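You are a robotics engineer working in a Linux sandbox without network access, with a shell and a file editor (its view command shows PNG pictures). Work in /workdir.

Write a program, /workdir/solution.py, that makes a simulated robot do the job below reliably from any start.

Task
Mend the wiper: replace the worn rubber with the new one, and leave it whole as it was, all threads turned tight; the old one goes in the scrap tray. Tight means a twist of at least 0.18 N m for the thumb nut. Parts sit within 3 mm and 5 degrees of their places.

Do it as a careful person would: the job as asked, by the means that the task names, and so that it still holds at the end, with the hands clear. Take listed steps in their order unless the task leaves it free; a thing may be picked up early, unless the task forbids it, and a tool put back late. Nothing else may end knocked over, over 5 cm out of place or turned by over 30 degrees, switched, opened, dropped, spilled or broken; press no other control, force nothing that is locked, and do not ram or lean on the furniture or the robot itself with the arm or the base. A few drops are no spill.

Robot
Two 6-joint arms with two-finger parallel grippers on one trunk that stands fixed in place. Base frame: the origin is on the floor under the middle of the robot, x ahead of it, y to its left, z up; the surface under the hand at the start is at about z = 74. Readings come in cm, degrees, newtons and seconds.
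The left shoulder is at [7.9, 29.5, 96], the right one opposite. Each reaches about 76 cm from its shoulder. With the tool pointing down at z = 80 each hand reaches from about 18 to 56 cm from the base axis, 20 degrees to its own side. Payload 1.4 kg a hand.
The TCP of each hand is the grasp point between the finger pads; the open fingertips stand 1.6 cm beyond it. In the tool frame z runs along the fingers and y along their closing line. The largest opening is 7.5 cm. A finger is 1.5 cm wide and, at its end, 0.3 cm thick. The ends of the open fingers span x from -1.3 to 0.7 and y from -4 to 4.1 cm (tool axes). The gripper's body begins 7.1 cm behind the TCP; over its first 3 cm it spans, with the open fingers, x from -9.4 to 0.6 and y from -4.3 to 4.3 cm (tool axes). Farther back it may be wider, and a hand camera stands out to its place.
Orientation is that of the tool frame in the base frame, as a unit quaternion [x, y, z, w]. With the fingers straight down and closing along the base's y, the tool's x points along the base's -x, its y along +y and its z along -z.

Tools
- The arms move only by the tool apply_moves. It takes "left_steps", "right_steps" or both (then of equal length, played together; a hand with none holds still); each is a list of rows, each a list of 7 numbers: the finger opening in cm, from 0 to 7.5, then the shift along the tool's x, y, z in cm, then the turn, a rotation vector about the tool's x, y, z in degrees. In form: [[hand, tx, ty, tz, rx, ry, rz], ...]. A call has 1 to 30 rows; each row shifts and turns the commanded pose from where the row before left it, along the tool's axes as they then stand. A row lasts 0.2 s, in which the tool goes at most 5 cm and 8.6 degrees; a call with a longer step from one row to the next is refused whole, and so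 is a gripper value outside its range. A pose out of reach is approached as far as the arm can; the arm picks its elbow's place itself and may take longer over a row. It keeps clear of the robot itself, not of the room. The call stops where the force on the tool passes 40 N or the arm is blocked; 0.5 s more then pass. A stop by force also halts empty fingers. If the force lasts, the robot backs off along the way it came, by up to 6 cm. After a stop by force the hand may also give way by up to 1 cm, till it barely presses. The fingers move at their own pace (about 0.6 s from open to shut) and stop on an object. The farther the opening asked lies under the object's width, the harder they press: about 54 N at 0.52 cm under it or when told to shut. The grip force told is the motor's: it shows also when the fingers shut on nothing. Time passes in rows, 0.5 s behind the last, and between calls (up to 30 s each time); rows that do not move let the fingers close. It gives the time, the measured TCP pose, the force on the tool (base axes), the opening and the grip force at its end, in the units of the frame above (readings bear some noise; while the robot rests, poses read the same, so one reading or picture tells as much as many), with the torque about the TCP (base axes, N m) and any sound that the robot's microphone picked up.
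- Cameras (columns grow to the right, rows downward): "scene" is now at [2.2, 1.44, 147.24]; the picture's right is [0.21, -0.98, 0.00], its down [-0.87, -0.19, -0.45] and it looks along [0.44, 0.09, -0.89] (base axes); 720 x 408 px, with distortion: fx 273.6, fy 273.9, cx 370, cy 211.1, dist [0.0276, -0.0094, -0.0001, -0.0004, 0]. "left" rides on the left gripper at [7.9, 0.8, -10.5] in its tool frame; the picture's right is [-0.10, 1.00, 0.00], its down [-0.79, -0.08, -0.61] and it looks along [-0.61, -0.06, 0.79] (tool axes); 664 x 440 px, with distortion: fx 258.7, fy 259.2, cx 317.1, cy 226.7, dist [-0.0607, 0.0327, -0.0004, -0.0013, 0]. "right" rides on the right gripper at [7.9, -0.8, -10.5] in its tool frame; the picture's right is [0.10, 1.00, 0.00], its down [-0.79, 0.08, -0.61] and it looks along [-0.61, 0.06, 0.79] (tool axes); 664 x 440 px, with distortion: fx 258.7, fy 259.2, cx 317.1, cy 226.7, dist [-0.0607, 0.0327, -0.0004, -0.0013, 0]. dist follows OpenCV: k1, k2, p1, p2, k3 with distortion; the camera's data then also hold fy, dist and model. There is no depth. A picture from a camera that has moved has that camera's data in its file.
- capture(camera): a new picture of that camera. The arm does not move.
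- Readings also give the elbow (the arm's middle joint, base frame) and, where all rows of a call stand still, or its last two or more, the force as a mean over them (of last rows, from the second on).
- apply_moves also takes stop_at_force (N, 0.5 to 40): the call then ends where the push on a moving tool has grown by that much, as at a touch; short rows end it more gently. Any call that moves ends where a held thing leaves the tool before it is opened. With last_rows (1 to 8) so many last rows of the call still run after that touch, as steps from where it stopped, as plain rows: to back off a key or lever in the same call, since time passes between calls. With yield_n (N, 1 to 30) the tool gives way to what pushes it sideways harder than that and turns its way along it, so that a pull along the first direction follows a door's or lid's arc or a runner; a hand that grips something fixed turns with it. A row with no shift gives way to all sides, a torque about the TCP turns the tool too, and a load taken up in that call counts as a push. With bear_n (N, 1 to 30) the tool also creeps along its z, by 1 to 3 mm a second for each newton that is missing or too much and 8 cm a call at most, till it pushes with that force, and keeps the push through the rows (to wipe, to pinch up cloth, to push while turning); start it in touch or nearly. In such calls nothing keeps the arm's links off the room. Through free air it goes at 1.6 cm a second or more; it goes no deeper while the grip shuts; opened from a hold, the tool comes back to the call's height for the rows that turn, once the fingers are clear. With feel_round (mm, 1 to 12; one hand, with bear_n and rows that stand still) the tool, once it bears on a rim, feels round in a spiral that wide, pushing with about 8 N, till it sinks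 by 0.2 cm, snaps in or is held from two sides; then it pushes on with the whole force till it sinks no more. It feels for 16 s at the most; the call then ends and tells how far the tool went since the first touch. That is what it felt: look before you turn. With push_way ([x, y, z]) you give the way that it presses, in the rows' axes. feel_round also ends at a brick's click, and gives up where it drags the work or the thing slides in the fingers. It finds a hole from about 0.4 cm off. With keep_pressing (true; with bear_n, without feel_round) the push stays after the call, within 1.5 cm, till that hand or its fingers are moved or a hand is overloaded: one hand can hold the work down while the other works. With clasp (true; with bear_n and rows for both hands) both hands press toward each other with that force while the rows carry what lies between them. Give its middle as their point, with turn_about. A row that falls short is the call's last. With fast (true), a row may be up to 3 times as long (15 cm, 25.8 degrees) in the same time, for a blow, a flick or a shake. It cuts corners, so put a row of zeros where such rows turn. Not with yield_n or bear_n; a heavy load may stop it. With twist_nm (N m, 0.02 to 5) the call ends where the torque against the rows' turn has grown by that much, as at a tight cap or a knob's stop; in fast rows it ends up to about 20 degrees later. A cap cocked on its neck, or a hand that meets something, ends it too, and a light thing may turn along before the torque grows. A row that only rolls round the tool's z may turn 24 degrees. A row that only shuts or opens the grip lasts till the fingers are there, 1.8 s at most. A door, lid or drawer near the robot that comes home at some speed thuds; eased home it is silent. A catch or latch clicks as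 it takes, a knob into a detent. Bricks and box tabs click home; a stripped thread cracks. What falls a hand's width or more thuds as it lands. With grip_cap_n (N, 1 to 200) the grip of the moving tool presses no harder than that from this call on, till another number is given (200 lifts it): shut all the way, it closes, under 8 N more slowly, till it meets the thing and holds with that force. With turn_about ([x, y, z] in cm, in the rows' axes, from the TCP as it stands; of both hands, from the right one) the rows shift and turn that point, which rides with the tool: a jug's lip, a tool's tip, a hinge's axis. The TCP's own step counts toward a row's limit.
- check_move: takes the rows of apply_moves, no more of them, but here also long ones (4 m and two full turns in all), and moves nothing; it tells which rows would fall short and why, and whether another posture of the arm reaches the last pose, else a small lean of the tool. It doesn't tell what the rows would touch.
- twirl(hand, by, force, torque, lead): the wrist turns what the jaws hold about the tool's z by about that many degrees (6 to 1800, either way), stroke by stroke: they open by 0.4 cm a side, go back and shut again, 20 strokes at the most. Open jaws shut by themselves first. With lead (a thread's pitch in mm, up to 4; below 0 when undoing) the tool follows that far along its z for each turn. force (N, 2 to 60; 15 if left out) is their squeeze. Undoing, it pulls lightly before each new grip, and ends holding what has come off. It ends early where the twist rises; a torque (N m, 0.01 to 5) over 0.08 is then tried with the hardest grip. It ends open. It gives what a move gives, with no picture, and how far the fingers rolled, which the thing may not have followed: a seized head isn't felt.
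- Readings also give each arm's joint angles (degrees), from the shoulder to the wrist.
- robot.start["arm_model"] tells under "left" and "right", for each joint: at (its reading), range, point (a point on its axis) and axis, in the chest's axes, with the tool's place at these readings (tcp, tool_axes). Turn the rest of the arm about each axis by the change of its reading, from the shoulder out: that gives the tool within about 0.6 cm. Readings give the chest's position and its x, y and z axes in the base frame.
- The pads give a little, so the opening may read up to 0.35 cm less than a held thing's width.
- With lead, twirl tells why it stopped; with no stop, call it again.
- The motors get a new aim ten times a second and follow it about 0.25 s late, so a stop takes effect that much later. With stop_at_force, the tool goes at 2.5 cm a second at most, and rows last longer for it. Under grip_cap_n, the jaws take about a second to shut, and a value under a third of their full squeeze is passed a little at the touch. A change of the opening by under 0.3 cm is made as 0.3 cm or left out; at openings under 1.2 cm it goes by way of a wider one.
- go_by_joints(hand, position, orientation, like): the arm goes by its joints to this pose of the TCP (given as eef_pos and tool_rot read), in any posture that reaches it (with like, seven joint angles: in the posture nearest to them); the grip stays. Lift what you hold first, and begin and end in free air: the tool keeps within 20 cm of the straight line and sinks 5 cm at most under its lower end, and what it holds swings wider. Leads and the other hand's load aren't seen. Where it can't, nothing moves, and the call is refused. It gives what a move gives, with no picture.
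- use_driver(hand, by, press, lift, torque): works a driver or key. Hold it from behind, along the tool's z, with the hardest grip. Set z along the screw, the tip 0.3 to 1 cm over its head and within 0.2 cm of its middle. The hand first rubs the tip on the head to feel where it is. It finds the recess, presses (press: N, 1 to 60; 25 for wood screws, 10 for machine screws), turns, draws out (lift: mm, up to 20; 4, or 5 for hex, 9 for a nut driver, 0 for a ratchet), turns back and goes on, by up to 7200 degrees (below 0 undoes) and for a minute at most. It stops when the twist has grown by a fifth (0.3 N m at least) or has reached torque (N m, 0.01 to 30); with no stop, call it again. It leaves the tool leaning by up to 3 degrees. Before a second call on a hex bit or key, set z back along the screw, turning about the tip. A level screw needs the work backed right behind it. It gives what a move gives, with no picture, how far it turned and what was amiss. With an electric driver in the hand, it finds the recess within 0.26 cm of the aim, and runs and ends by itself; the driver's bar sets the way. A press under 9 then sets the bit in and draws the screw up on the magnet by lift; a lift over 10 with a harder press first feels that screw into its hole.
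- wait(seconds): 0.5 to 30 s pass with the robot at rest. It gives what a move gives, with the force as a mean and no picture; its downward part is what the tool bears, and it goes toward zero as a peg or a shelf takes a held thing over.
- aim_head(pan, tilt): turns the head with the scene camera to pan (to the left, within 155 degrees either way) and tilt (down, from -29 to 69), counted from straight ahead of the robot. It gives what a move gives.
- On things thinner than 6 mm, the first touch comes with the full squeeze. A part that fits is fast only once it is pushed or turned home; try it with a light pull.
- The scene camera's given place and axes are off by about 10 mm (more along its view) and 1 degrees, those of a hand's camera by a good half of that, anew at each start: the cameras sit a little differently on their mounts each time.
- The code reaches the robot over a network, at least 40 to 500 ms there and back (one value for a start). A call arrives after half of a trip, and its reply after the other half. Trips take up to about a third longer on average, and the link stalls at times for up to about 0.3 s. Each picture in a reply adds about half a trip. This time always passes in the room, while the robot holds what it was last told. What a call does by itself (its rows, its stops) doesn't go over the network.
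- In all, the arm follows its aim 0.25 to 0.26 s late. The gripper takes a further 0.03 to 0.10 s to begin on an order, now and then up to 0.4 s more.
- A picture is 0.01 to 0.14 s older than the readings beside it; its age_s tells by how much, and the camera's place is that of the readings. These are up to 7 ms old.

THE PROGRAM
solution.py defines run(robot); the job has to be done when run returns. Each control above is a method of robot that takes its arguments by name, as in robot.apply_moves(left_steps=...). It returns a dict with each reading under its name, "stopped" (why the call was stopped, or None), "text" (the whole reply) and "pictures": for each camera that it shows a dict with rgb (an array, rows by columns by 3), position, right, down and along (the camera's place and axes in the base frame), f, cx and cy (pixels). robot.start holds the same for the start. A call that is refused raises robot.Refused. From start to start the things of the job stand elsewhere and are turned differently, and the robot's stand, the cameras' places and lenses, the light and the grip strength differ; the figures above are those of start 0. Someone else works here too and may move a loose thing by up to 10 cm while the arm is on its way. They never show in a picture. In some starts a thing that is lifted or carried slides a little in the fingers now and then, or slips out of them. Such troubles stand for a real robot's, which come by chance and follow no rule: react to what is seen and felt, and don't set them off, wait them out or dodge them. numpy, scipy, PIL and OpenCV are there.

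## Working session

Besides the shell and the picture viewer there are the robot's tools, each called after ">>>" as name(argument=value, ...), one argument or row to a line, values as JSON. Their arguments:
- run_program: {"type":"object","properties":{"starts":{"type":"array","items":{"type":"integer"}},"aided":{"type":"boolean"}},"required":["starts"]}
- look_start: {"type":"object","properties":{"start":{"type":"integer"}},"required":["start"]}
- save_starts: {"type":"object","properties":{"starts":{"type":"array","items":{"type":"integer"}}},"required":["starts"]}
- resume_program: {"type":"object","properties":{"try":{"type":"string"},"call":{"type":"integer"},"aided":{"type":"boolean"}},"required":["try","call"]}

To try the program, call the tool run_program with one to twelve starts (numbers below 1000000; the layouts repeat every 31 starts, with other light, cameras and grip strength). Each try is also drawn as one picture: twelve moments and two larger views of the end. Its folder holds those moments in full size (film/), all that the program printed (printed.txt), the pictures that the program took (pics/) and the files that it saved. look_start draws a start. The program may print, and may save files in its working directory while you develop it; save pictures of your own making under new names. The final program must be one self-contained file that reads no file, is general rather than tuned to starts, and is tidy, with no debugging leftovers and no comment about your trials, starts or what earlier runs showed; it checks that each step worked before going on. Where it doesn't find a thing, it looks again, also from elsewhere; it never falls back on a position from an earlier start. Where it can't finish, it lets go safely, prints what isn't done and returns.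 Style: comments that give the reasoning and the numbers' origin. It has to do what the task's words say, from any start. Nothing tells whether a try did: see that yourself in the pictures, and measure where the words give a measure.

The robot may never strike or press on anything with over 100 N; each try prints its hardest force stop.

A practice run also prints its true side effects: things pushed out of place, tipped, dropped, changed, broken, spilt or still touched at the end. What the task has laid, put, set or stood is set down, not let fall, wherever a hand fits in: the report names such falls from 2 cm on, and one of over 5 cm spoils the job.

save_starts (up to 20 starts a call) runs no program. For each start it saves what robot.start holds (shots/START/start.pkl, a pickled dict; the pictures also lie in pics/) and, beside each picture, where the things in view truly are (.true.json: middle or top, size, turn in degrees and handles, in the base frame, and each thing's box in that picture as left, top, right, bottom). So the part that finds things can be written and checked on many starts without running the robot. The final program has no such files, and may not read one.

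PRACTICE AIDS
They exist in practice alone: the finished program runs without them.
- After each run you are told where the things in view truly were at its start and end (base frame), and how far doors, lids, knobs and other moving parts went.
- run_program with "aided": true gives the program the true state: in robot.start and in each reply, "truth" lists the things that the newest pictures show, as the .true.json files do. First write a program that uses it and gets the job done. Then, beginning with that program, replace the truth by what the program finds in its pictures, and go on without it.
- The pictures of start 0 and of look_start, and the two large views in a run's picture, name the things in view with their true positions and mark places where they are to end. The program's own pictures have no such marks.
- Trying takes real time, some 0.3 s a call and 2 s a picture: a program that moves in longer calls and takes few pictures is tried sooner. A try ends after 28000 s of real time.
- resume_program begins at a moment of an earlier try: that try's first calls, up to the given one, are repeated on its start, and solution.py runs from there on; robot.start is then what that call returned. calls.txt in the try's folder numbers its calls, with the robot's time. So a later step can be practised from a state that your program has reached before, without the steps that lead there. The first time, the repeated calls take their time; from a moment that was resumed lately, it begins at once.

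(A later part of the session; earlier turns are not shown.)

```bash
cd /workdir; cat src/p4_job.py
```

```text
# ---------------------------------------------------------------------------------------------
# Finding, taking and putting things
# ---------------------------------------------------------------------------------------------

CARRY = 4.7         # loads and fingertips travel this high: just over the nuts, the tallest things
ELBOWS = (48, 28)   # the least bend of the elbow: as wished, and if nothing else reaches
LEAST_ELBOW = 20    # ... and if a thing turns out to lie a little farther off than planned
TIP = 40            # the most pitch; the hand's heel or its camera then nearly meets the table ...
SWEEP = np.array([[-16, -6.5, 0], [14, 6.5, 0]])    # ... somewhere in this box round the fingertips
ROOM = 2.0          # the jaws open this much wider than what they are to take

# How far a thing may lie from its guessed pose: shift and turn, in its own axes.
LOOSE = (2, 2, 1.5, 4, 4, 6)            # before the arm has learnt its offsets
FAIR = (1.5, 1.5, 0.5, 1, 1, 5)         # after that
CLOSE = (1, 1, 0.1, 0.3, 0.3, 3)        # flat on the table where the arm has learnt them
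TOUCHED = (1, 1, 0.1, 1, 1, 3)          # when its height has been felt
IN_JAWS = (0.5, 0.2, 0.3, 2, 4, 2)
FALLEN = (2, 2, 1.5, 12, 12, 8)
SEEN = 0.55         # share of a shape's edges that a true fit finds; false ones stay under 0.45

# Tolerances (shift and turn) of a grasp that has to be exact, and of one at the end of the reach.
EXACT, ROUGH = (0.15, 0.15, 0.1, 1.2, 1.2, 1.5), (0.4, 0.4, 0.3, 2.5, 2.5, 3)


def grasps(box, low, most_lean=9, most_offset=8):
    """Ways to take a long box across its width, plainest first, as tool poses in its frame.

    The lowest point of the fingers comes to the height `low`. Pitch and an offset along the box
    gain reach at no risk; a lean twists the thing, so it comes last.
    """
    most_offset = min(most_offset, box[1, 0] // 2 * 2)
    ways = itertools.product(np.arange(-most_offset, most_offset + 1, 2), range(-30, 21, 10),
                             range(-most_lean, most_lean + 1, 3), (0, 180))
    for offset, pitch, lean, yaw in sorted(ways, key=lambda w: abs(w[0]) / 2 + abs(w[1]) / 10 + abs(w[2])):
        lift = np.abs(np.sin(np.radians([pitch, lean]))) @ [0.6, (np.ptp(box[:, 1]) + ROOM) / 2]
        yield down((offset, box.mean(0)[1], low + lift), yaw, pitch, lean) @ shift(z=-FINGERTIP)


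class Bench:
    """The two arms and the things on the table."""

    def __init__(self, robot):
        self.robot = robot
        self.arms = self.left, self.right = Arm(robot, "left"), Arm(robot, "right")
        self.worn, self.new = Rubber("worn rubber", "orange", ORANGE), Rubber("new rubber", "green", GREEN)
        self.wiper, self.bar, self.tray = Wiper(self.worn), Bar(), Tray()
        self.board = Thing("board", BOARD, "wood or green")
        self.nuts = {u: Nut() for u in STUDS}
        self.head_error, self.table_edge = np.zeros(3), None
        self.mishaps = 0        # in the step at hand

    def others(self, thing):
        """The other things that lie on the table by themselves."""
        things = [self.wiper, self.tray, self.board, self.new, self.worn, self.bar, *self.nuts.values()]
        return [other for other in things if other is not thing and other.pose is not None]

    def twins(self, thing):
        """Places of things that look the same as this one."""
        if not isinstance(thing, Nut):
            return []
        return [other.middle for other in self.others(thing) if isinstance(other, Nut)] + \
            [apply(self.wiper.pose, (u, 0, 0)) for u in self.wiper.nuts]

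    # --- getting about ---

    def travel(self, arm, goal, low=None):
        """Up until everything is cleared, over, and down; a load hangs `low` under the TCP."""
        if not arm.anchored:
            arm.anchor()
        # Friction lets a plain move sag by a centimetre. A load goes low instead, and exactly.
        height = TABLE + CARRY + (FINGERTIP + 1.5 if low is None else low)
        over = [raised(T, max(0, height - T[2, 3])) for T in (arm.pose, goal)]
        if low is None and np.abs(gap(arm.pose, goal)[[0, 1, 5]] / [2, 2, 15]).max() < 1 and \
                goal[2, 3] < arm.pose[2, 3] - 1:
            arrived = arm.glide(goal, 0.8)      # nearly straight down
        elif low is None:
            arrived = arm.move(*over, goal)
        else:
            arrived = (arm.glide(over[0], 0.8, rest=False)
                       and arm.follow(arm.way(arm.q, over[1], 2.0, 10), rest=False)
                       and arm.glide(goal, 0.8))
        if not arrived:
            raise Stuck(f"the {arm.name} arm is stopped on its way")

    def park(self, arm):
        """Out to its own side, clear of the other arm and of the head's view."""
        if not arm.parked:
            self.travel(arm, down((26, 34 * arm.side, 93), 15 * arm.side))
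            arm.parked = True

    def use(self, arm):
        self.park(self.right if arm is self.left else self.left)
        if arm.parked:
            arm.parked = arm.anchored = False
        return arm

    def nearest_arms(self, p):
        return sorted(self.arms, key=lambda arm: np.linalg.norm(p[:2] - arm.base))

    def viewpoint(self, arm, target, height, swing=0, pitches=(0, -10, -20, -30, -40, 10, 20)):
        """A tool pose with the camera this high over the target, which shows ahead of the fingers."""
        yaw = arm.bearing(target) + swing
        for pitch in pitches:
            back = height * np.tan(np.radians(20 - pitch))
            T = down(apply(lying(target, yaw), (-back, 0, height)), yaw, pitch) @ shift(*-arm.mount[:3, 3])
            if arm.reaches(T):
                return T
        return None

    # --- finding ---

    def survey(self, *things):
        """Find the things with the head's camera, to within 2 or 3 cm."""
        for arm in self.arms:
            self.park(arm)
        missing = [thing for thing in things if thing.patches]
        for pan in (0, 25, -25):
            if not missing:
                return
            self.robot.aim_head(pan=pan, tilt=62)
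            view = View(self.robot.capture(camera="scene")["pictures"]["scene"])
            view.camera = shift(*self.head_error) @ view.camera
            if self.table_edge is None:
                self.table_edge = Plan(view, 0).near_edge()
            for thing in list(missing):
                score, place, yaw = Plan(view, thing.face).search(
                    thing.patches, thing.yaws(0, 180, 6), avoid=self.twins(thing))
                note('survey', thing.name, '%.2f' % score, np.array(place), yaw)
                if score > 0.3:
                    thing.pose = thing.on_table(place, yaw)
                    missing.remove(thing)
        if missing:
            raise Stuck(f"the {missing[0].name} is nowhere to be seen")

    def guesses(self, view, thing, any_way_up):
        """Lists of poses that the thing may have: where it was, then farther and farther off."""
        last = levelled(thing.pose)
        yield thing.likenesses(thing.pose, any_way_up) if thing.fallen else [last]
        if not thing.patches:
            yield [scan(view, thing.shape, last, 2, 4)]
            yield [scan(view, thing.shape, last, 12, 30)]
            return
        table = thing.laid(last)[2, 3]
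        for span, step in ((9, 3), (180, 6)):
            poses = []
            for z in table + np.array([0, 1.5, 3]) if thing.fallen else [last[2, 3]]:
                _, place, yaw = Plan(view, thing.face + z - table).search(
                    thing.patches, thing.yaws(yaw_of(last), span, step), last[:2, 3], self.twins(thing))
                poses += thing.likenesses(lying((*place, z), yaw), any_way_up)
            yield poses

    def sight(self, arm, thing, spread=FAIR, view=None, any_way_up=False):
        """Look from where the hand is and update the thing's pose. Returns the fit, or None."""
        view, fits, fitter = view or arm.look(), [], Fit if isinstance(thing, Nut) else best_fit
        spread = FALLEN if thing.fallen else spread
        for guesses in self.guesses(view, thing, any_way_up):
            fits += [fitter(view, thing.shape, guess, spread) for guess in guesses]
            for fit, twin in itertools.product(fits, self.twins(thing)):
                if np.linalg.norm(fit.pose[:2, 3] - twin[:2]) < 3.5:
                    fit.share = fit.merit = 0
            fit = max(fits, key=lambda fit: fit.merit)
            if fit.share > 0.75:
                break
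        note('sight', thing.name, gap(thing.pose, fit.pose), '%.2f %d' % (fit.share, fit.count))
        if fit.share < SEEN:
            return None
        thing.seen_at(fit.pose, view.camera[:3, 3])
        return fit

    def find(self, arm, thing, spread=FAIR):
        """Go and look at a thing: where it was, then from other sides, then with the head."""
        for again in (False, True):
            may_have_tumbled = isinstance(thing, Nut) and (thing.fallen or again)
            if again:
                self.survey(thing)
                thing.fallen = thing.fallen or may_have_tumbled
            for height, swing in ((21, 0), (28, 40), (28, -40)):
                T = self.viewpoint(arm, thing.middle, height, swing)
                if T is not None:
                    self.travel(self.use(arm), T)
                    if self.sight(arm, thing, spread, any_way_up=may_have_tumbled):
                        if may_have_tumbled:
                            self.examine(arm, thing)
                        return
        raise Stuck(f"the {arm.name} hand cannot find the {thing.name}")

    def examine(self, arm, nut):
        """From high up a nut looks the same either way up; from close by and aslant its neck
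        shows. It counts as standing on the table only if two such looks agree."""
        poses = [self.viewpoint(arm, nut.middle, 14, swing, (-20, -30)) for swing in (0, 60, -60, 120, -120)]
        for T in [T for T in poses if T is not None][:2]:
            self.travel(arm, T)
            nut.fallen = True
            seen = self.sight(arm, nut, any_way_up=True)
            note('examine', nut.axis, nut.fallen)
            if seen and nut.fallen:
                return

    def track_wiper(self, arm, view=None, top=0.0):
        """Follow the small shifts that the work gives the wiper, which lies `top` over the table."""
        self.wiper.pose = raised(self.wiper.laid(self.wiper.pose), top)
        if not self.sight(arm, self.wiper, CLOSE, view):
            raise Stuck(f"the {arm.name} hand has lost sight of the wiper")
        self.wiper.pose = levelled(self.wiper.pose)

    def calibrate(self, arm, poses):
        """Learn the arm's joint offsets: seen from any pose, the wiper has to lie at one place,
        flat on the table."""
        sightings, start = [], self.wiper.laid(self.wiper.pose)
        x = np.r_[arm.offsets, arm.rise, np.zeros(3)]

        def wiper(x):
            return moved(start, np.r_[x[7:9], 0, 0, 0, x[9]])

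        def misfit(x):
            # The wrist's readings are the least sure; the table's height is good to a few mm.
            errors = [weight @ to_vector(inverse(raised(arm.chain(q + x[:6])[0], x[6]) @ seen) @ wiper(x))
                      for q, seen, weight in sightings]
            return np.concatenate(errors + [x[:7] / [1, 1.5, 2, 3, 3, 3, 0.3]])

        for T in poses:
            self.travel(arm, T)
            arm.relax()
            fit = self.sight(arm, self.wiper, LOOSE)
            if fit:
                # Besides the fit's own error, the links bend by some tenths of a mm and a degree.
                spread = fit.covariance + np.diag([0.04, 0.04, 0.04, 0.3, 0.3, 0.15]) ** 2
                sightings.append((arm.q, inverse(arm.pose) @ fit.pose,
                                  np.linalg.cholesky(np.linalg.inv(spread)).T))
                x = least_squares(misfit, x, loss="soft_l1").x
                arm.offsets, arm.rise, self.wiper.pose = x[:6], x[6], wiper(x)
        note('cal', x, np.std([gap(wiper(x), arm.fk(q) @ seen) for q, seen, _ in sightings], 0))
        if len(sightings) < len(poses) / 2:
            raise Stuck(f"the {arm.name} hand's camera does not make out the wiper")

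    def free_places(self, thing, wish, yaw, room, least=0.5):
        """Poses that leave at least this much between a thing and the others, those first that
        are near the wish and have that much room."""
        places = list(itertools.product(np.arange(22, 47), wish[1] + np.arange(-18, 19)))
        poses = [thing.on_table(p, yaw) for p in places]
        free = np.minimum(clearance(thing.box, poses, self.others(thing)),
                          [apply(pose, thing.corners)[:, 0].min() - self.table_edge for pose in poses])
        cost = np.linalg.norm(np.array(places) - wish, axis=1) + 10 * np.maximum(0, room - free)
        return [poses[k] for k in np.argsort(cost) if free[k] > least]

    # --- taking and putting ---

    def take(self, arm, thing, grasp, box, within, force=FULL_GRIP, touch=False, spread=FAIR):
        """Close the jaws on this box of a thing, with two looks at it on the way down."""
        width = np.ptp(box[:, 1])
        arm.opening = width + ROOM
        self.travel(self.use(arm), raised(thing.pose @ grasp, 6))
        before, seen = thing.middle, self.sight(arm, thing, spread)
        if seen and np.linalg.norm(thing.middle - before) > 1.5:
            seen = arm.reaches(raised(thing.pose @ grasp, 1), LEAST_ELBOW)
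        if seen:
            self.travel(arm, raised(thing.pose @ grasp, 2))
            before, seen = thing.middle, self.sight(arm, thing, spread)
        if not seen or np.linalg.norm(thing.middle - before) > 1.5:
            raise Stuck(f"the {thing.name} is no longer where it was")
        arm.glide(raised(thing.pose @ grasp, HOVER * touch))
        if touch:
            self.touch_down(arm, thing, grasp, within)
        else:
            arm.settle(thing.pose @ grasp, within)
        arm.grip(force)
        note('took', thing.name, arm.width, gap(thing.pose @ grasp, arm.pose))
        if abs(arm.width - width) > 0.45:
            raise Stuck(f"the {arm.name} hand has missed the {thing.name}")
        arm.held = inverse(arm.pose) @ thing.pose

    def touch_down(self, arm, thing, grasp, within):
        """Land the open fingertips beside the thing. That tells its height, and with the height
        known one picture tells its place; if that is off, land anew."""
        for again in range(3):
            if again:
                arm.nod(HOVER)
            thing.pose = raised(thing.pose, arm.land(np.eye(4), thing.pose @ grasp, within))
            if not self.sight(arm, thing, TOUCHED):
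                thing.fallen = True
                raise Stuck(f"the fingers have not come down beside the {thing.name}")
            note('touch', gap(arm.pose, thing.pose @ grasp))
            if (np.abs(gap(arm.pose, thing.pose @ grasp)[:2]) < 0.1 + np.array(within[:2])).all():
                return

    def let_go(self, arm):
        arm.load = arm.held = None
        arm.relax()
        if not arm.opening:
            arm.open(min(arm.width + 1.4, WIDE_OPEN))
        if arm.pose[2, 3] < TABLE + 8:
            arm.glide(raised(arm.pose, 3.0), 0.8)

    def check_load(self, arm):
        """See how the load sits in the fingers now, for it may have slid. Returns the view."""
        view, shape = arm.look(), arm.load.gripped(arm.width)
        if not arm.holds_load:
            raise Stuck(f"the {arm.load.name} has slipped out")
        fits = [Fit(view, shape, arm.pose @ arm.held, IN_JAWS)]
        if fits[0].share < 0.75:
            fits += [Fit(view, shape, arm.pose @ shift(x, 0, z) @ turn(y=pitch) @ arm.held, IN_JAWS)
                     for x, z, pitch in itertools.product((-0.8, 0, 0.8), (0, 0.5), (-10, 0, 10))]
        fit = max(fits, key=lambda fit: fit.merit * (1.2 if fit is fits[0] else 1))
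        note('load', arm.load.name, to_vector(inverse(arm.pose @ arm.held) @ fit.pose), '%.2f %d' % (fit.share, fit.count))
        if fit.share > SEEN:
            arm.held = inverse(arm.pose) @ fit.pose
        view.hide(arm.pose @ arm.held, arm.load.box)
        return view

    def lift(self, arm, thing, height):
        """Lift what the jaws have closed on, which now is the arm's load."""
        arm.load, thing.pose, thing.fallen = thing, None, False
        arm.glide(raised(arm.pose, height))
        return self.check_load(arm)

    def carry(self, arm, pose):
        low = arm.pose[2, 3] - apply(arm.pose @ arm.held, arm.load.corners)[:, 2].min()
        self.travel(arm, pose @ inverse(arm.held), low)

    def holds_well(self, arm, pose, grasp, elbow=ELBOWS[0]):
        return arm.reaches(pose @ grasp, elbow) and arm.reaches(raised(pose @ grasp, 6), elbow)

    def reachable(self, arm, places):
        """The first of the places that the arm can bring its load to."""
        return first((place for elbow, place in itertools.product((*ELBOWS, LEAST_ELBOW), places)
                      if self.holds_well(arm, place, inverse(arm.held), elbow)),
                     f"there is no place within reach for the {arm.load.name}")

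    def put(self, arm, places):
        """Set the load down at one of the places. Aiming 4 mm too deep presses with about 3 N."""
        thing, place = arm.load, self.reachable(arm, places)
        self.carry(arm, raised(place, 1.0))
        self.check_load(arm)
        arm.glide(raised(place @ inverse(arm.held), -0.4), rest=False)
        pose = arm.pose @ arm.held
        note('put', thing.name, gap(place, pose))
        thing.pose, thing.fallen = lying((*pose[:2, 3], place[2, 3]), yaw_of(pose)), thing.tumbled
        self.let_go(arm)

    def resting_places(self, arm, thing):
        """Free places on the arm's own side from which it can take a strip as it is to be fitted."""
        grasp, places = thing.fitting_grasp(arm), []
        for turned in (0, 30 * arm.side, -30 * arm.side):
            poses = self.free_places(thing, (32, 27 * arm.side), -90 + turned, 2.5)
            places += itertools.islice((pose for pose in poses if self.holds_well(arm, pose, grasp)), 1)
        return places

    def nut_places(self, arm, nut):
        """Where to put down a held nut. A tumbled one goes where the hand has room to tip."""
        lack = "there is no room for a nut"
        if not nut.tumbled:
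            poses = [arm.facing(pose) for pose in self.free_places(nut, (28, 17 * arm.side), 0, 3.5)]
            pose = first((pose for pose in poses if self.holds_well(arm, pose, nut.fitting_grasp(arm))), lack)
            return [pose @ turn(z=swing - yaw_of(arm.held)) for swing in (0, 45, -45)]
        yaw, pitch = 90 * arm.side, nut.righting_pitch(arm.held)
        hand = Thing("tipped hand", SWEEP, None)
        p = first(self.free_places(hand, (32, 30 * arm.side), yaw, 2.0), lack)[:3, 3]
        poses = [down(p, yaw, np.clip(pitch, -most, most)) @ arm.held for most in (TIP, 35, 30, 20)]
        return [shift(*[p[0], p[1], nut.lying_height(T)] - apply(T, NUT_MIDDLE)) @ T for T in poses]

    def lay_aside(self, arm):
        places = self.nut_places if isinstance(arm.load, Nut) else self.resting_places
        self.put(arm, places(arm, arm.load))

    def one_of(self, choices, lack):
        """The best of the choices; after mishaps a later one, so as not to repeat them."""
        return first(list(itertools.islice(choices, self.mishaps + 1))[::-1], lack)

    def choose_grasp(self, arm, pose, choices, places):
        """A grasp with which the arm reaches a thing at this pose and at one of the places."""
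        return self.one_of((grasp for here, there, grasp in itertools.product(ELBOWS, ELBOWS, choices)
                            if self.holds_well(arm, pose, grasp, here)
                            and any(self.holds_well(arm, place, grasp, there) for place in places)),
                           f"the {arm.name} arm does not reach far enough")

    def pick_up_for(self, arm, thing, places):
        """Take a loose thing in whichever way lets the arm bring it to one of the places."""
        choices = grasps(thing.box, thing.box[0, 2] + 0.2 * thing.fallen)
        grasp = self.choose_grasp(arm, thing.pose, choices, places)
        note('stage', to_vector(grasp))
        self.take(arm, thing, grasp, thing.box, ROUGH, touch=not thing.fallen)
        self.lift(arm, thing, 1.5)

    def pick_up_stray_nut(self, arm, nut):
        """Take a nut across its head, wherever and however it lies.

        A tumbled nut is righted by tipping the hand one way to take it and the other way to put
        it down. Each time that turns it by up to 80 degrees: from upside down on to its edge,
        and from there upright. Beside the wiper the jaws had best close along its side.
        """
        beside = abs(apply(inverse(self.wiper.pose), nut.middle)[0]) < WHOLE[1, 0]
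        best_yaw = yaw_of(self.wiper.pose) + 90 * beside - yaw_of(nut.pose)
        yaws = best_yaw + np.arange(0, 360, 30) if abs(nut.axis[2]) > 0.94 else \
            np.degrees(np.arctan2(nut.axis[1], nut.axis[0])) + np.array([0, 180])
        ranked = []
        for yaw, pitch in itertools.product(yaws, range(-TIP, TIP + 1, 10)):
            grasp = down((0, 0, NUT_HEAD[0]), yaw, pitch) @ shift(z=-FINGERTIP)
            roomy = clearance(SWEEP, [nut.pose @ turn(z=yaw)], self.others(nut))[0] > 0
            left = max(0, abs(nut.righting_pitch(inverse(grasp))) - TIP) if roomy else 180
            if roomy or abs(pitch) <= 20:
                ranked.append((3 * left + abs(pitch) + 30 * abs(np.sin(np.radians(yaw - best_yaw))), grasp))
        grasp = self.one_of((grasp for _, grasp in sorted(ranked, key=lambda entry: entry[0])
                             if self.holds_well(arm, nut.pose, grasp, ELBOWS[1])),
                            f"the {arm.name} nut lies out of reach")
        note('stray', nut.axis, nut.pose[:3, 3], to_vector(nut.pose @ grasp), nut.righting_pitch(inverse(grasp)))
        truth('thumb')
        self.take(arm, nut, grasp, NUT, ROUGH)
        self.lift(arm, nut, 1.5)

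    def sweep_out(self, arm, nut):
        """The fingers cannot get round a nut that has fallen into the gap between bar and grip, so
        they push it out at the nearer end. With a pitch of -20 their wedge fits into that gap."""
        x = apply(inverse(self.wiper.pose), nut.middle)[0]
        way, middle = np.copysign(1, x), (BAR[1, 1] + GRIP[0, 1]) / 2
        yaw = self.one_of((yaw for yaw in (0, 180) if arm.reaches(
            self.wiper.pose @ down((x, middle, 3), yaw + 90, -20), ELBOWS[1])), "the nut lies out of reach")
        begin, end = (down((u, middle, 1.4), yaw + 90, -20) @ shift(z=-FINGERTIP)
                      for u in (x - 3 * way, 13 * way))
        arm.opening = 0.0
        self.travel(arm, raised(self.wiper.pose @ begin, 4))
        self.track_wiper(arm)
        arm.glide(self.wiper.pose @ begin)
        arm.glide(self.wiper.pose @ end)
        nut.pose = self.wiper.pose @ shift(15 * way, middle)
        self.let_go(arm)

    def pick_up(self, arm, thing):
        """Take a loose thing as it is to be fitted. If it lies too far off or askew for that,
        first lay it down near the hand."""
        fitting = thing.fitting_grasp(arm)
        for _ in range(5):
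            self.find(arm, thing)
            if isinstance(thing, Nut) and not thing.fallen:
                thing.pose = arm.facing(thing.pose)
            crowded = isinstance(thing, Nut) and clearance(NUT, [thing.pose], [self.wiper])[0] < 1.5
            if not (thing.fallen or crowded) and self.holds_well(arm, thing.pose, fitting):
                self.take(arm, thing, fitting, thing.box, EXACT, touch=True)
                self.lift(arm, thing, 1.5)
                return
            if isinstance(thing, Nut) and self.wiper.has_in_gap(thing):
                self.sweep_out(arm, thing)
                thing.fallen = True
                continue
            if isinstance(thing, Nut):
                self.pick_up_stray_nut(arm, thing)
            else:
                self.pick_up_for(arm, thing, self.resting_places(arm, thing))
            self.lay_aside(arm)
            thing.fallen = isinstance(thing, Nut)       # till it is seen to be upright
        raise Stuck(f"the {thing.name} does not come to lie within reach")

    def free_hands(self):
        """After a mishap: set down what is still held, and note where a lost thing has fallen."""
        for arm in self.arms:
            if arm.holds_load:
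                with contextlib.suppress(Stuck, self.robot.Refused):
                    self.lay_aside(arm)
            if arm.load:
                note('DROPPED', arm.load.name, arm.width, (arm.pose @ arm.held)[:3, 3])
                thing, pose, held = arm.load, arm.pose @ arm.held, arm.holds_load
                thing.pose, thing.fallen, arm.load = thing.laid(pose), True, None
                if held:
                    arm.sink(pose[2, 3] - thing.pose[2, 3])
            if not arm.parked:
                self.let_go(arm)
```

```bash
cd /workdir; cat src/p5_job.py
```

```text
# ---------------------------------------------------------------------------------------------
# The job
# ---------------------------------------------------------------------------------------------

STROKE = 105        # a stroke rolls from -105 to 105; the last joint ends at 118
PITCH = 0.1         # of the studs' thread
THREAD = 6 * 360 + 30   # a nut comes free six turns from its seat; the fingers slip a little
NUT_GRIP = 2.1      # TCP over a nut's foot: the fingertips then stay 0.5 cm over the bar
NUT_OPEN = 4.4
TIGHT = 0.33        # the 0.18 N m asked for, and the 0.15 that friction adds to a reading at most
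ATTEMPTS = 10       # at each step

# Tolerances of a landing on the studs. The holes find them from 1 mm off.
ON_STUDS, ON_STUD = (0.04, 0.04, 0.2, 1, 0.6, 0.25), (0.03, 0.03, 0.2, 1, 1, 8)
SUNK = -0.24        # a landing ends within 0.17 cm of the tips' height, or 0.4 cm lower in the holes


class Job(Bench):
    def __init__(self, robot):
        super().__init__(robot)
        self.first_place = self.work_place = self.measurer = None

    def steps(self):
        def for_nuts(text, step):
            return [(text.format(self.arm_for(u).name), lambda u=u: step(u)) for u in STUDS[::-1]]

        return [("find the things", self.get_ready),
                ("look at the wiper", self.measure_wiper),
                ("bring the wiper near", self.bring_wiper),
                *for_nuts("take off the {} nut", self.take_off_nut),
                ("take off the clamp bar", self.take_off_bar),
                ("put the worn rubber in the scrap tray", self.scrap_worn_rubber),
                ("fit the new rubber", lambda: self.fit_strip(self.right, self.new)),
                ("fit the clamp bar", lambda: self.fit_strip(self.left, self.bar)),
                *for_nuts("screw on the {} nut", self.fit_nut),
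                *for_nuts("make sure that the {} nut is tight", self.check_nut),
                ("put the wiper back in its place", self.return_wiper)]

    def arm_for(self, u):
        """At the work place the wiper's x points to the robot's right."""
        return self.left if u < 0 else self.right

    # --- getting ready ---

    def get_ready(self):
        for arm in self.arms:
            self.park(arm)
            fits = [fit_mount(arm.picture(), arm.mount, arm.width)]
            for yaw in (60, -30):       # dark things behind the fingers hide their outline
                if fits[-1][1] < 0.88:
                    arm.move(down(arm.pose[:3, 3], yaw * arm.side))
                    arm.parked = False
                    fits.append(fit_mount(arm.picture(), arm.mount, arm.width))
            mount, share = max(fits, key=lambda fit: fit[1])
            if share < SEEN:
                raise Stuck(f"the {arm.name} hand's camera does not make out its fingers")
            arm.mount = mount
            note('mount', np.array([f[1] for f in fits]))
        self.survey(self.wiper, self.tray, self.new, self.board)

    def plan_slide(self, goal):
        """An arm, a grasp on the grip and a way that slide the wiper to the goal past the others."""
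        start = self.wiper.pose
        change, swing = goal[:3, 3] - start[:3, 3], wrap(yaw_of(goal) - yaw_of(start))
        ways = [[lying(start[:3, 3] + s * change + [0, bend * np.sin(np.pi * s), 0],
                       yaw_of(start) + s ** early * swing) for s in np.linspace(0, 1, 21)]
                for early, bend in itertools.product((1, 0.4, 2.5), (0, -4, 4))]
        way = min(ways, key=lambda w: np.maximum(0, 1.5 - clearance(WHOLE, w, self.others(self.wiper))).sum())
        arms = self.nearest_arms(max(start[:3, 3], goal[:3, 3], key=lambda p: p[0]))

        def suits(arm, grasp, elbow):
            poses = [pose @ grasp for pose in way[::4]]
            poses = [raised(poses[0], 6), *poses, raised(poses[-1], 6)]
            return all(arm.reaches(T, elbow) for T in poses) and \
                np.abs(np.diff([arm.posture(T)[ROLL] for T in poses])).max() < 90

        choices = itertools.product(ELBOWS, grasps(GRIP, 1.1, 12, 6), arms)
        return self.one_of(((arm, grasp, way) for elbow, grasp, arm in choices if suits(arm, grasp, elbow)),
                           "the wiper is out of reach")

    def slide_wiper(self, goal):
        """Slide it to a pose given as the arm that measured it first sees it."""
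        for _ in range(4):
            self.find(self.measurer, self.wiper)
            error = gap(self.wiper.pose, goal)
            note('slid', error)
            truth('wiper h', 'scrap t', 'spare', 'new')
            if np.linalg.norm(error[:2]) < 2 and abs(error[5]) < 10:
                return
            arm, grasp, way = self.plan_slide(goal)
            note('slide', arm.name, to_vector(grasp))
            if arm is not self.measurer:
                self.find(arm, self.wiper, LOOSE)
            self.take(arm, self.wiper, grasp, GRIP, ROUGH, 30)
            # The arms see it up to 4 cm and 6 degrees apart; with more, it has been moved.
            offset = gap(way[0], levelled(self.wiper.pose))
            if np.linalg.norm(offset[:3]) < 4.5 and abs(offset[5]) < 10:
                arm.follow([moved(pose, offset) @ inverse(arm.held) for pose in way[1:]])
                self.wiper.pose = levelled(arm.pose @ arm.held)
            self.let_go(arm)
        raise Stuck("the wiper does not slide to its place")

    def measure_wiper(self):
        """Learn where the wiper lies, and by that the errors of the nearer arm and of the head."""
        told = self.wiper.middle
        arm = self.measurer = self.nearest_arms(told)[0]
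        self.find(arm, self.wiper, LOOSE)
        poses = [self.viewpoint(arm, self.wiper.middle, 19, swing) for swing in (-45, 45, 0)]
        self.calibrate(arm, [T for T in poses if T is not None])
        self.first_place = self.wiper.pose
        # The hand sees better than the head, unless the wiper has been moved since.
        error = (self.wiper.middle - told) * [1, 1, 0]
        note('head error', error)
        if np.linalg.norm(error) < 4:
            self.head_error = error
            self.table_edge += error[0]
            for thing in self.others(self.wiper):
                thing.pose = shift(*error) @ thing.pose

    def bring_wiper(self):
        """Slide the wiper to where both hands can work on it with the fingers straight down, with
        3 cm of reach to spare, and roll right round without meeting the robot's body. The other
        things' places are known only to 2 cm, so it takes an overlap of more to rule a place out."""
        def suits(pose):
            return pose[0, 3] >= 31 and \
                all(self.holds_well(arm, pose, self.new.fitting_grasp(arm), 58) for arm in self.arms)

        self.work_place = first(filter(suits, self.free_places(self.wiper, (32, 0), -90, 2.0, -2.0)),
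                                "there is no room to work on the wiper")
        self.slide_wiper(self.work_place)

    def find_wiper(self, arm, spread=FAIR):
        """Look at the wiper, and bring it back if it has left the work place."""
        self.find(arm, self.wiper, spread)
        error = gap(self.wiper.pose, self.work_place)
        if np.linalg.norm(error[:2]) > 4 or abs(error[5]) > 15:
            self.bring_wiper()
            self.find(arm, self.wiper, spread)

    def learn_work_place(self, arm, u):
        """Calibrate the arm in the postures that it will work in."""
        self.find_wiper(arm, LOOSE)
        poses = []
        for x, z, roll, pitch in ((u, 12, 0, 10), (u, 7, -100, 0), (u, 7, -35, 0), (u, 7, 35, 0),
                                  (u, 7, 100, 0), (0, 8, 50, -12), (0, 8, -50, -12), (0, 7, -40, 0)):
            p = apply(levelled(self.wiper.pose), (x, 0, z))
            poses.append(down(p, arm.yaw_at_roll(p, roll, pitch), pitch))
        self.calibrate(arm, [T for T in poses if arm.reaches(T, ELBOWS[1])])

    # --- turning nuts ---

    def stroke_ends(self, arm, u):
        p = apply(self.wiper.pose, (u, 0, 5))
        return sorted(arm.yaw_at_roll(p, roll) for roll in (-STROKE, STROKE))

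    def grip_nut(self, arm, u, end, force):
        """Take the nut on its stud, at the first (0) or second (1) end of a stroke.
        Returns the tool's pose as it ought to be."""
        def on_nut():
            height = BAR[1, 2] + self.wiper.nuts[u] + NUT_GRIP
            return down(apply(self.wiper.pose, (u, 0, height)), self.stroke_ends(arm, u)[end])

        arm.open(NUT_OPEN)
        if not arm.anchored or np.linalg.norm(gap(arm.pose, on_nut())[:3]) > 1:
            self.travel(self.use(arm), raised(on_nut(), 3))
            self.track_wiper(arm)
        arm.follow(arm.way(arm.q, on_nut(), 0.5, 15))
        self.track_wiper(arm)
        goal = on_nut()
        if np.linalg.norm(gap(arm.pose, goal)[:3]) > 1:
            raise Stuck("the wiper has shifted under the hand")
        arm.settle(goal, (0.12, 0.12, 0.15, 1.2, 1.2, 5))
        arm.grip(force)
        if abs(arm.width - 2.4) > 0.3:
            self.let_go(arm)
            nut, seat = self.nuts[u], self.wiper.pose @ shift(u, 0, BAR[1, 2] + self.wiper.nuts[u])
            if Fit(arm.look(), nut.shape, seat, FAIR).share < SEEN:     # it is off its stud
                del self.wiper.nuts[u]
                nut.pose, nut.fallen = seat, True
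            raise Stuck(f"the {arm.name} hand has missed its nut")
        return goal

    def turn_nut(self, arm, u, start, angle, press, rest=True):
        """From the tool's pose `start` turn the held nut (above 0 undoes), rising or sinking
        with its thread. Returns the pose that the tool ought to have then."""
        axis, n = self.wiper.pose @ shift(u), int(np.ceil(abs(angle) / 11))
        poses = [axis @ turn(z=a) @ shift(z=PITCH * a / 360) @ inverse(axis) @ start
                 for a in angle * np.arange(1, n + 1) / n]
        arm.follow(poses, press, rest)
        self.wiper.nuts[u] = PITCH / 360 * np.clip(self.wiper.nuts[u] * 360 / PITCH + angle, 0, THREAD)
        return poses[-1]

    def remove_nut(self, arm, u):
        """Unscrew the nut to the end of its thread and lift it off. It is turned on only if it
        does not come, for a free nut may jam on the stud and swing the whole wiper round."""
        for _ in range(30):
            # Breaking it loose takes a firm grip, and a push that holds the wiper on the table.
            undone = self.wiper.nuts[u] * 360 / PITCH
            start = self.grip_nut(arm, u, 0, 25 if undone else FULL_GRIP)
            angle = min(np.ptp(self.stroke_ends(arm, u)), max(THREAD - undone, 30))
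            self.turn_nut(arm, u, start, angle, 2 if undone else 12)
            if undone + angle > THREAD - 10 and self.lift_nut(arm, u):
                return
        raise Stuck(f"the {arm.name} nut does not come free")

    def lift_nut(self, arm, u):
        """Try to lift the nut clear of the stud. A free one gains 0.5 to 1.1 cm on the wiper, one
        that still holds 0.1 cm at the most; that one is set down again."""
        before, tool, height = self.wiper.pose, arm.pose, self.wiper.nuts.pop(u)
        arm.held = inverse(tool) @ before @ shift(u, 0, BAR[1, 2] + height)
        self.sight(arm, self.wiper, LOOSE, self.lift(arm, self.nuts[u], 1.2))
        note('lifted', (self.wiper.pose - before)[2] @ [u, 0, 0, 1], arm.pose[2, 3] - tool[2, 3])
        truth('wiper h', 'thumb')
        if (arm.pose - tool)[2, 3] - (self.wiper.pose - before)[2] @ [u, 0, 0, 1] > 0.3:
            self.wiper.pose = self.wiper.laid(self.wiper.pose)
            return True
        arm.glide(tool)
        self.wiper.pose, self.wiper.nuts[u], arm.load = before, height, None
        return False

    def tighten(self, arm, u, most, stride):
        """Turn the nut by `most` degrees at the most. Returns whether it got tight.

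        It goes by `stride` degrees till it is seated. Then its twist grows by 0.015 N m a degree,
        so it goes by 4. Sticking joints may fake one high reading, but not two running. Pressing
        with 12 N keeps the wiper from turning along.
        """
        while most > 0:
            pose, left = self.grip_nut(arm, u, 1, FULL_GRIP), np.ptp(self.stroke_ends(arm, u))
            twists = [TIGHT, 0]
            while left > 4 and min(twists[-2:]) < TIGHT:
                step = min(left, 4 if max(twists[-2:]) > TIGHT / 2 else stride)
                pose = self.turn_nut(arm, u, pose, -step, 12, rest=False)
                left, most = left - step, most - step
                twists.append(arm.twist)
            note('twists', np.array(twists[2:]), 'most %.0f w %.2f' % (most, arm.width))
            arm.relax()
            if min(twists[-2:]) >= TIGHT:
                self.wiper.nuts[u] = 0.0
                self.let_go(arm)
                return True
        return False

    # --- taking it apart ---

    def keep_aside(self, arm, thing):
        """Lay the part down if it is held, and see to it that it lies flat and clear of the wiper."""
        for _ in range(3):
            if arm.load:
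                self.lay_aside(arm)
            self.find(arm, thing)
            truth('wiper h', thing.name[:4])
            if not thing.fallen and clearance(thing.box, [thing.pose], [self.wiper])[0] > 1.5:
                return
            self.pick_up(arm, thing)
        raise Stuck(f"the {thing.name} does not stay where it is put")

    def take_off_nut(self, u):
        arm = self.arm_for(u)
        if u in self.wiper.nuts:
            self.learn_work_place(arm, u)
            self.remove_nut(arm, u)
        self.keep_aside(arm, self.nuts[u])

    def take_off_strip(self, arm, thing, grasp):
        self.wiper.pose = self.wiper.laid(self.wiper.pose)
        self.take(arm, self.wiper, grasp, thing.box, EXACT, spread=CLOSE)
        if arm.width > thing.width + 0.02:      # on the ridge the jaws read 4.55 to 4.6, on rubber 4.2
            raise Stuck("a finger has caught the handle too")
        self.wiper.remove(thing)
        self.lift(arm, thing, STUD_TOP + 0.7 - thing.box[0, 2])

    def take_off_bar(self):
        arm = self.left
        if self.wiper.bar:
            self.find_wiper(arm)
            self.take_off_strip(arm, self.bar, raised(self.bar.fitting_grasp(arm), 0.2))
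        self.keep_aside(arm, self.bar)

    def tray_places(self):
        floor = self.tray.laid(self.tray.pose) @ shift(0, -RUBBER.mean(0)[1], TRAY_FLOOR - RUBBER[0, 2])
        return floor, self.worn.reversed(floor)

    def in_tray(self, arm):
        """Whether the worn rubber is seen to lie on the tray's floor, which ends 0.4 cm inside its rim."""
        self.find(arm, self.worn)
        if not self.sight(arm, self.tray):
            self.find(arm, self.tray)
        corners = apply(inverse(self.tray.pose) @ self.worn.pose, self.worn.corners)
        note('in tray', np.abs(corners).max(0))
        truth('wiper h', 'worn', 'scrap')
        return (np.abs(corners) < TRAY[1] + 0.2).all()

    def scrap_worn_rubber(self):
        arm = self.left
        if self.wiper.rubber is self.worn:
            self.find(arm, self.tray)
            self.find_wiper(arm)
            choices = grasps(RUBBER, RIDGE + 0.12 + 0.05 * self.mishaps, 0, 4)
            grasp = self.choose_grasp(arm, self.wiper.pose, choices, self.tray_places())
            self.take_off_strip(arm, self.worn, grasp)
        elif self.in_tray(arm):
            return
        else:
            self.pick_up_for(arm, self.worn, self.tray_places())
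        self.carry(arm, raised(self.reachable(arm, self.tray_places()), CARRY - TRAY_FLOOR))
        if not self.sight(arm, self.tray, view=self.check_load(arm)):
            raise Stuck("the scrap tray is no longer where it was")
        self.put(arm, self.tray_places())
        if not self.in_tray(arm):
            self.worn.fallen = True
            raise Stuck("the worn rubber does not lie in the tray")

    # --- putting it together ---

    def look_past(self, arm, beside, top):
        """Hold the load at the pose `beside` in the wiper's frame, from where the camera sees
        both it and the studs. Errors of the arm and of the camera then cancel."""
        for _ in range(3):
            before = raised(self.wiper.laid(self.wiper.pose), top)
            self.carry(arm, before @ beside)
            arm.relax()
            self.track_wiper(arm, self.check_load(arm), top)
            if np.linalg.norm(gap(before, self.wiper.pose)[:2]) < 0.7:
                return
        raise Stuck("the wiper does not keep still")

    def seek_studs(self, arm, on_top, beside, within):
        """Land the load on the studs' tips (the pose `on_top` in the wiper's frame) until it sinks.

        A first landing well off the holes feels how high the tips are. The others spiral out
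        from the aim, a little over 1 mm apart. Returns the pose at which it sank.
        """
        def land(offset, top, within):
            goal = raised(self.wiper.laid(self.wiper.pose), top) @ shift(*offset) @ on_top
            if np.linalg.norm(gap(arm.pose @ arm.held, goal)[:2]) > 0.7:
                arm.glide(raised(goal, HOVER + 0.3) @ inverse(arm.held))
            n = SPY.n   #DEV
            rest = arm.land(arm.held, goal, within)
            note('peck', np.array(offset), '%.2f' % rest, SPY.n - n, to_vector(inverse(goal) @ arm.pose @ arm.held))
            if np.linalg.norm(gap(arm.pose @ arm.held, goal)[:2]) > 0.6:    # it would sink beside the stud
                arm.anchored = False
                raise Stuck(f"the {arm.name} arm does not follow its aim")
            return goal, rest

        self.look_past(arm, beside, 0.0)
        top = land((0.55, 0), 0.0, 2.5 * np.array(within))[1]
        if top < SUNK:
            raise Stuck(f"the {arm.load.name} has slid off the studs' tips")
        for k in range(20):
            if k % 4 == 0:
                self.look_past(arm, beside, top)
            angle = np.radians(137.5 * k)
            goal, rest = land(0.065 * np.sqrt(k) * np.array([np.cos(angle), np.sin(angle)]), top, within)
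            if rest < SUNK:
                return goal
            arm.nod(HOVER - rest)
        raise Stuck(f"the {arm.load.name} does not go on the studs")

    def fit_strip(self, arm, thing):
        if thing.fallen:
            self.keep_aside(arm, thing)
        self.find_wiper(arm)
        self.pick_up(arm, thing)
        rise = STUD_TOP - thing.box[0, 2]
        beside = shift(-3 * arm.side, -thing.box[1, 1] - 3, rise + 1.1)
        seat = raised(self.seek_studs(arm, shift(z=rise), beside, ON_STUDS), -rise)
        arm.load = None         # the studs have it now
        self.wiper.add(thing)
        arm.glide(raised(seat, -0.3) @ inverse(arm.held), 0.25, rest=False)
        note('seated', gap(seat, arm.pose @ arm.held))
        self.let_go(arm)
        if not self.sight(arm, self.wiper) or abs(self.wiper.pose[2, 3] - TABLE) > 0.6:
            self.wiper.remove(thing)
            self.wiper.pose, thing.pose, thing.fallen = seat, seat, True
            raise Stuck(f"the {thing.name} has not gone down on the studs")
        truth('wiper h', thing.name[:4])

    def start_nut(self, arm, u):
        """Set the nut on its stud and give it the first stroke, which takes up the thread."""
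        self.pick_up(arm, self.nuts[u])
        end, begin = self.stroke_ends(arm, u)
        on_top = shift(u, 0, STUD_TOP) @ turn(z=begin - yaw_of(self.wiper.pose))
        goal = self.seek_studs(arm, on_top, on_top @ shift(1.5, 0, 1.1), ON_STUD)
        self.wiper.nuts[u] = PITCH * THREAD / 360
        start = raised(goal, BAR[1, 2] + self.wiper.nuts[u] - STUD_TOP) @ inverse(arm.held)
        arm.load = arm.held = None
        self.turn_nut(arm, u, start, end - begin, 3)

    def fit_nut(self, u):
        arm = self.arm_for(u)
        if self.nuts[u].fallen:
            self.keep_aside(arm, self.nuts[u])
        self.find_wiper(arm)
        if u not in self.wiper.nuts:
            self.start_nut(arm, u)
        while self.wiper.nuts[u] > PITCH:       # whole strokes, up to the last turn
            self.turn_nut(arm, u, self.grip_nut(arm, u, 1, 25), -np.ptp(self.stroke_ends(arm, u)), 4)
        note('left %.0f' % (self.wiper.nuts[u] * 3600))
        if not self.tighten(arm, u, 3 * 360, 16):
            self.remove_nut(arm, u)
            raise Stuck(f"the {arm.name} nut has not taken up the thread")
        truth('wiper h', 'thumb')

    def check_nut(self, u):
        """Tightening one nut may have eased the other."""
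        arm = self.arm_for(u)
        if u not in self.wiper.nuts:
            self.fit_nut(u)
        self.find_wiper(arm)
        if not self.tighten(arm, u, 360, 4):
            raise Stuck(f"the {arm.name} nut does not get tight")

    def return_wiper(self):
        self.slide_wiper(self.first_place)

    def do(self, step):
        """Attempt a step till it works. Each step starts from what is known of the things, so a
        new attempt goes on where the last one broke off. Returns what went wrong, if it never did."""
        trouble, self.mishaps = None, 0
        for _ in range(ATTEMPTS):
            try:
                if trouble:
                    self.free_hands()
                step()
                return None
            except (Stuck, self.robot.Refused) as error:
                trouble = error
                # A slip comes by chance, and is no reason to try another way.
                self.mishaps += not any(arm.load and not arm.holds_load for arm in self.arms)
                note('TROUBLE', repr(error), where(error))
        return trouble

    def withdraw(self):
        self.free_hands()
        for arm in self.arms:
            self.park(arm)


def run(robot):
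    job = Job(robot)
    steps = job.steps()
    for k, (text, step) in enumerate(steps):
        trouble = job.do(step)
        if trouble:
            print(f"Stopped, because {trouble}. Not done:", "; ".join(text for text, _ in steps[k:]))
            break
    else:
        print("The wiper is mended, and the worn rubber lies in the scrap tray.")
    job.do(job.withdraw)
```

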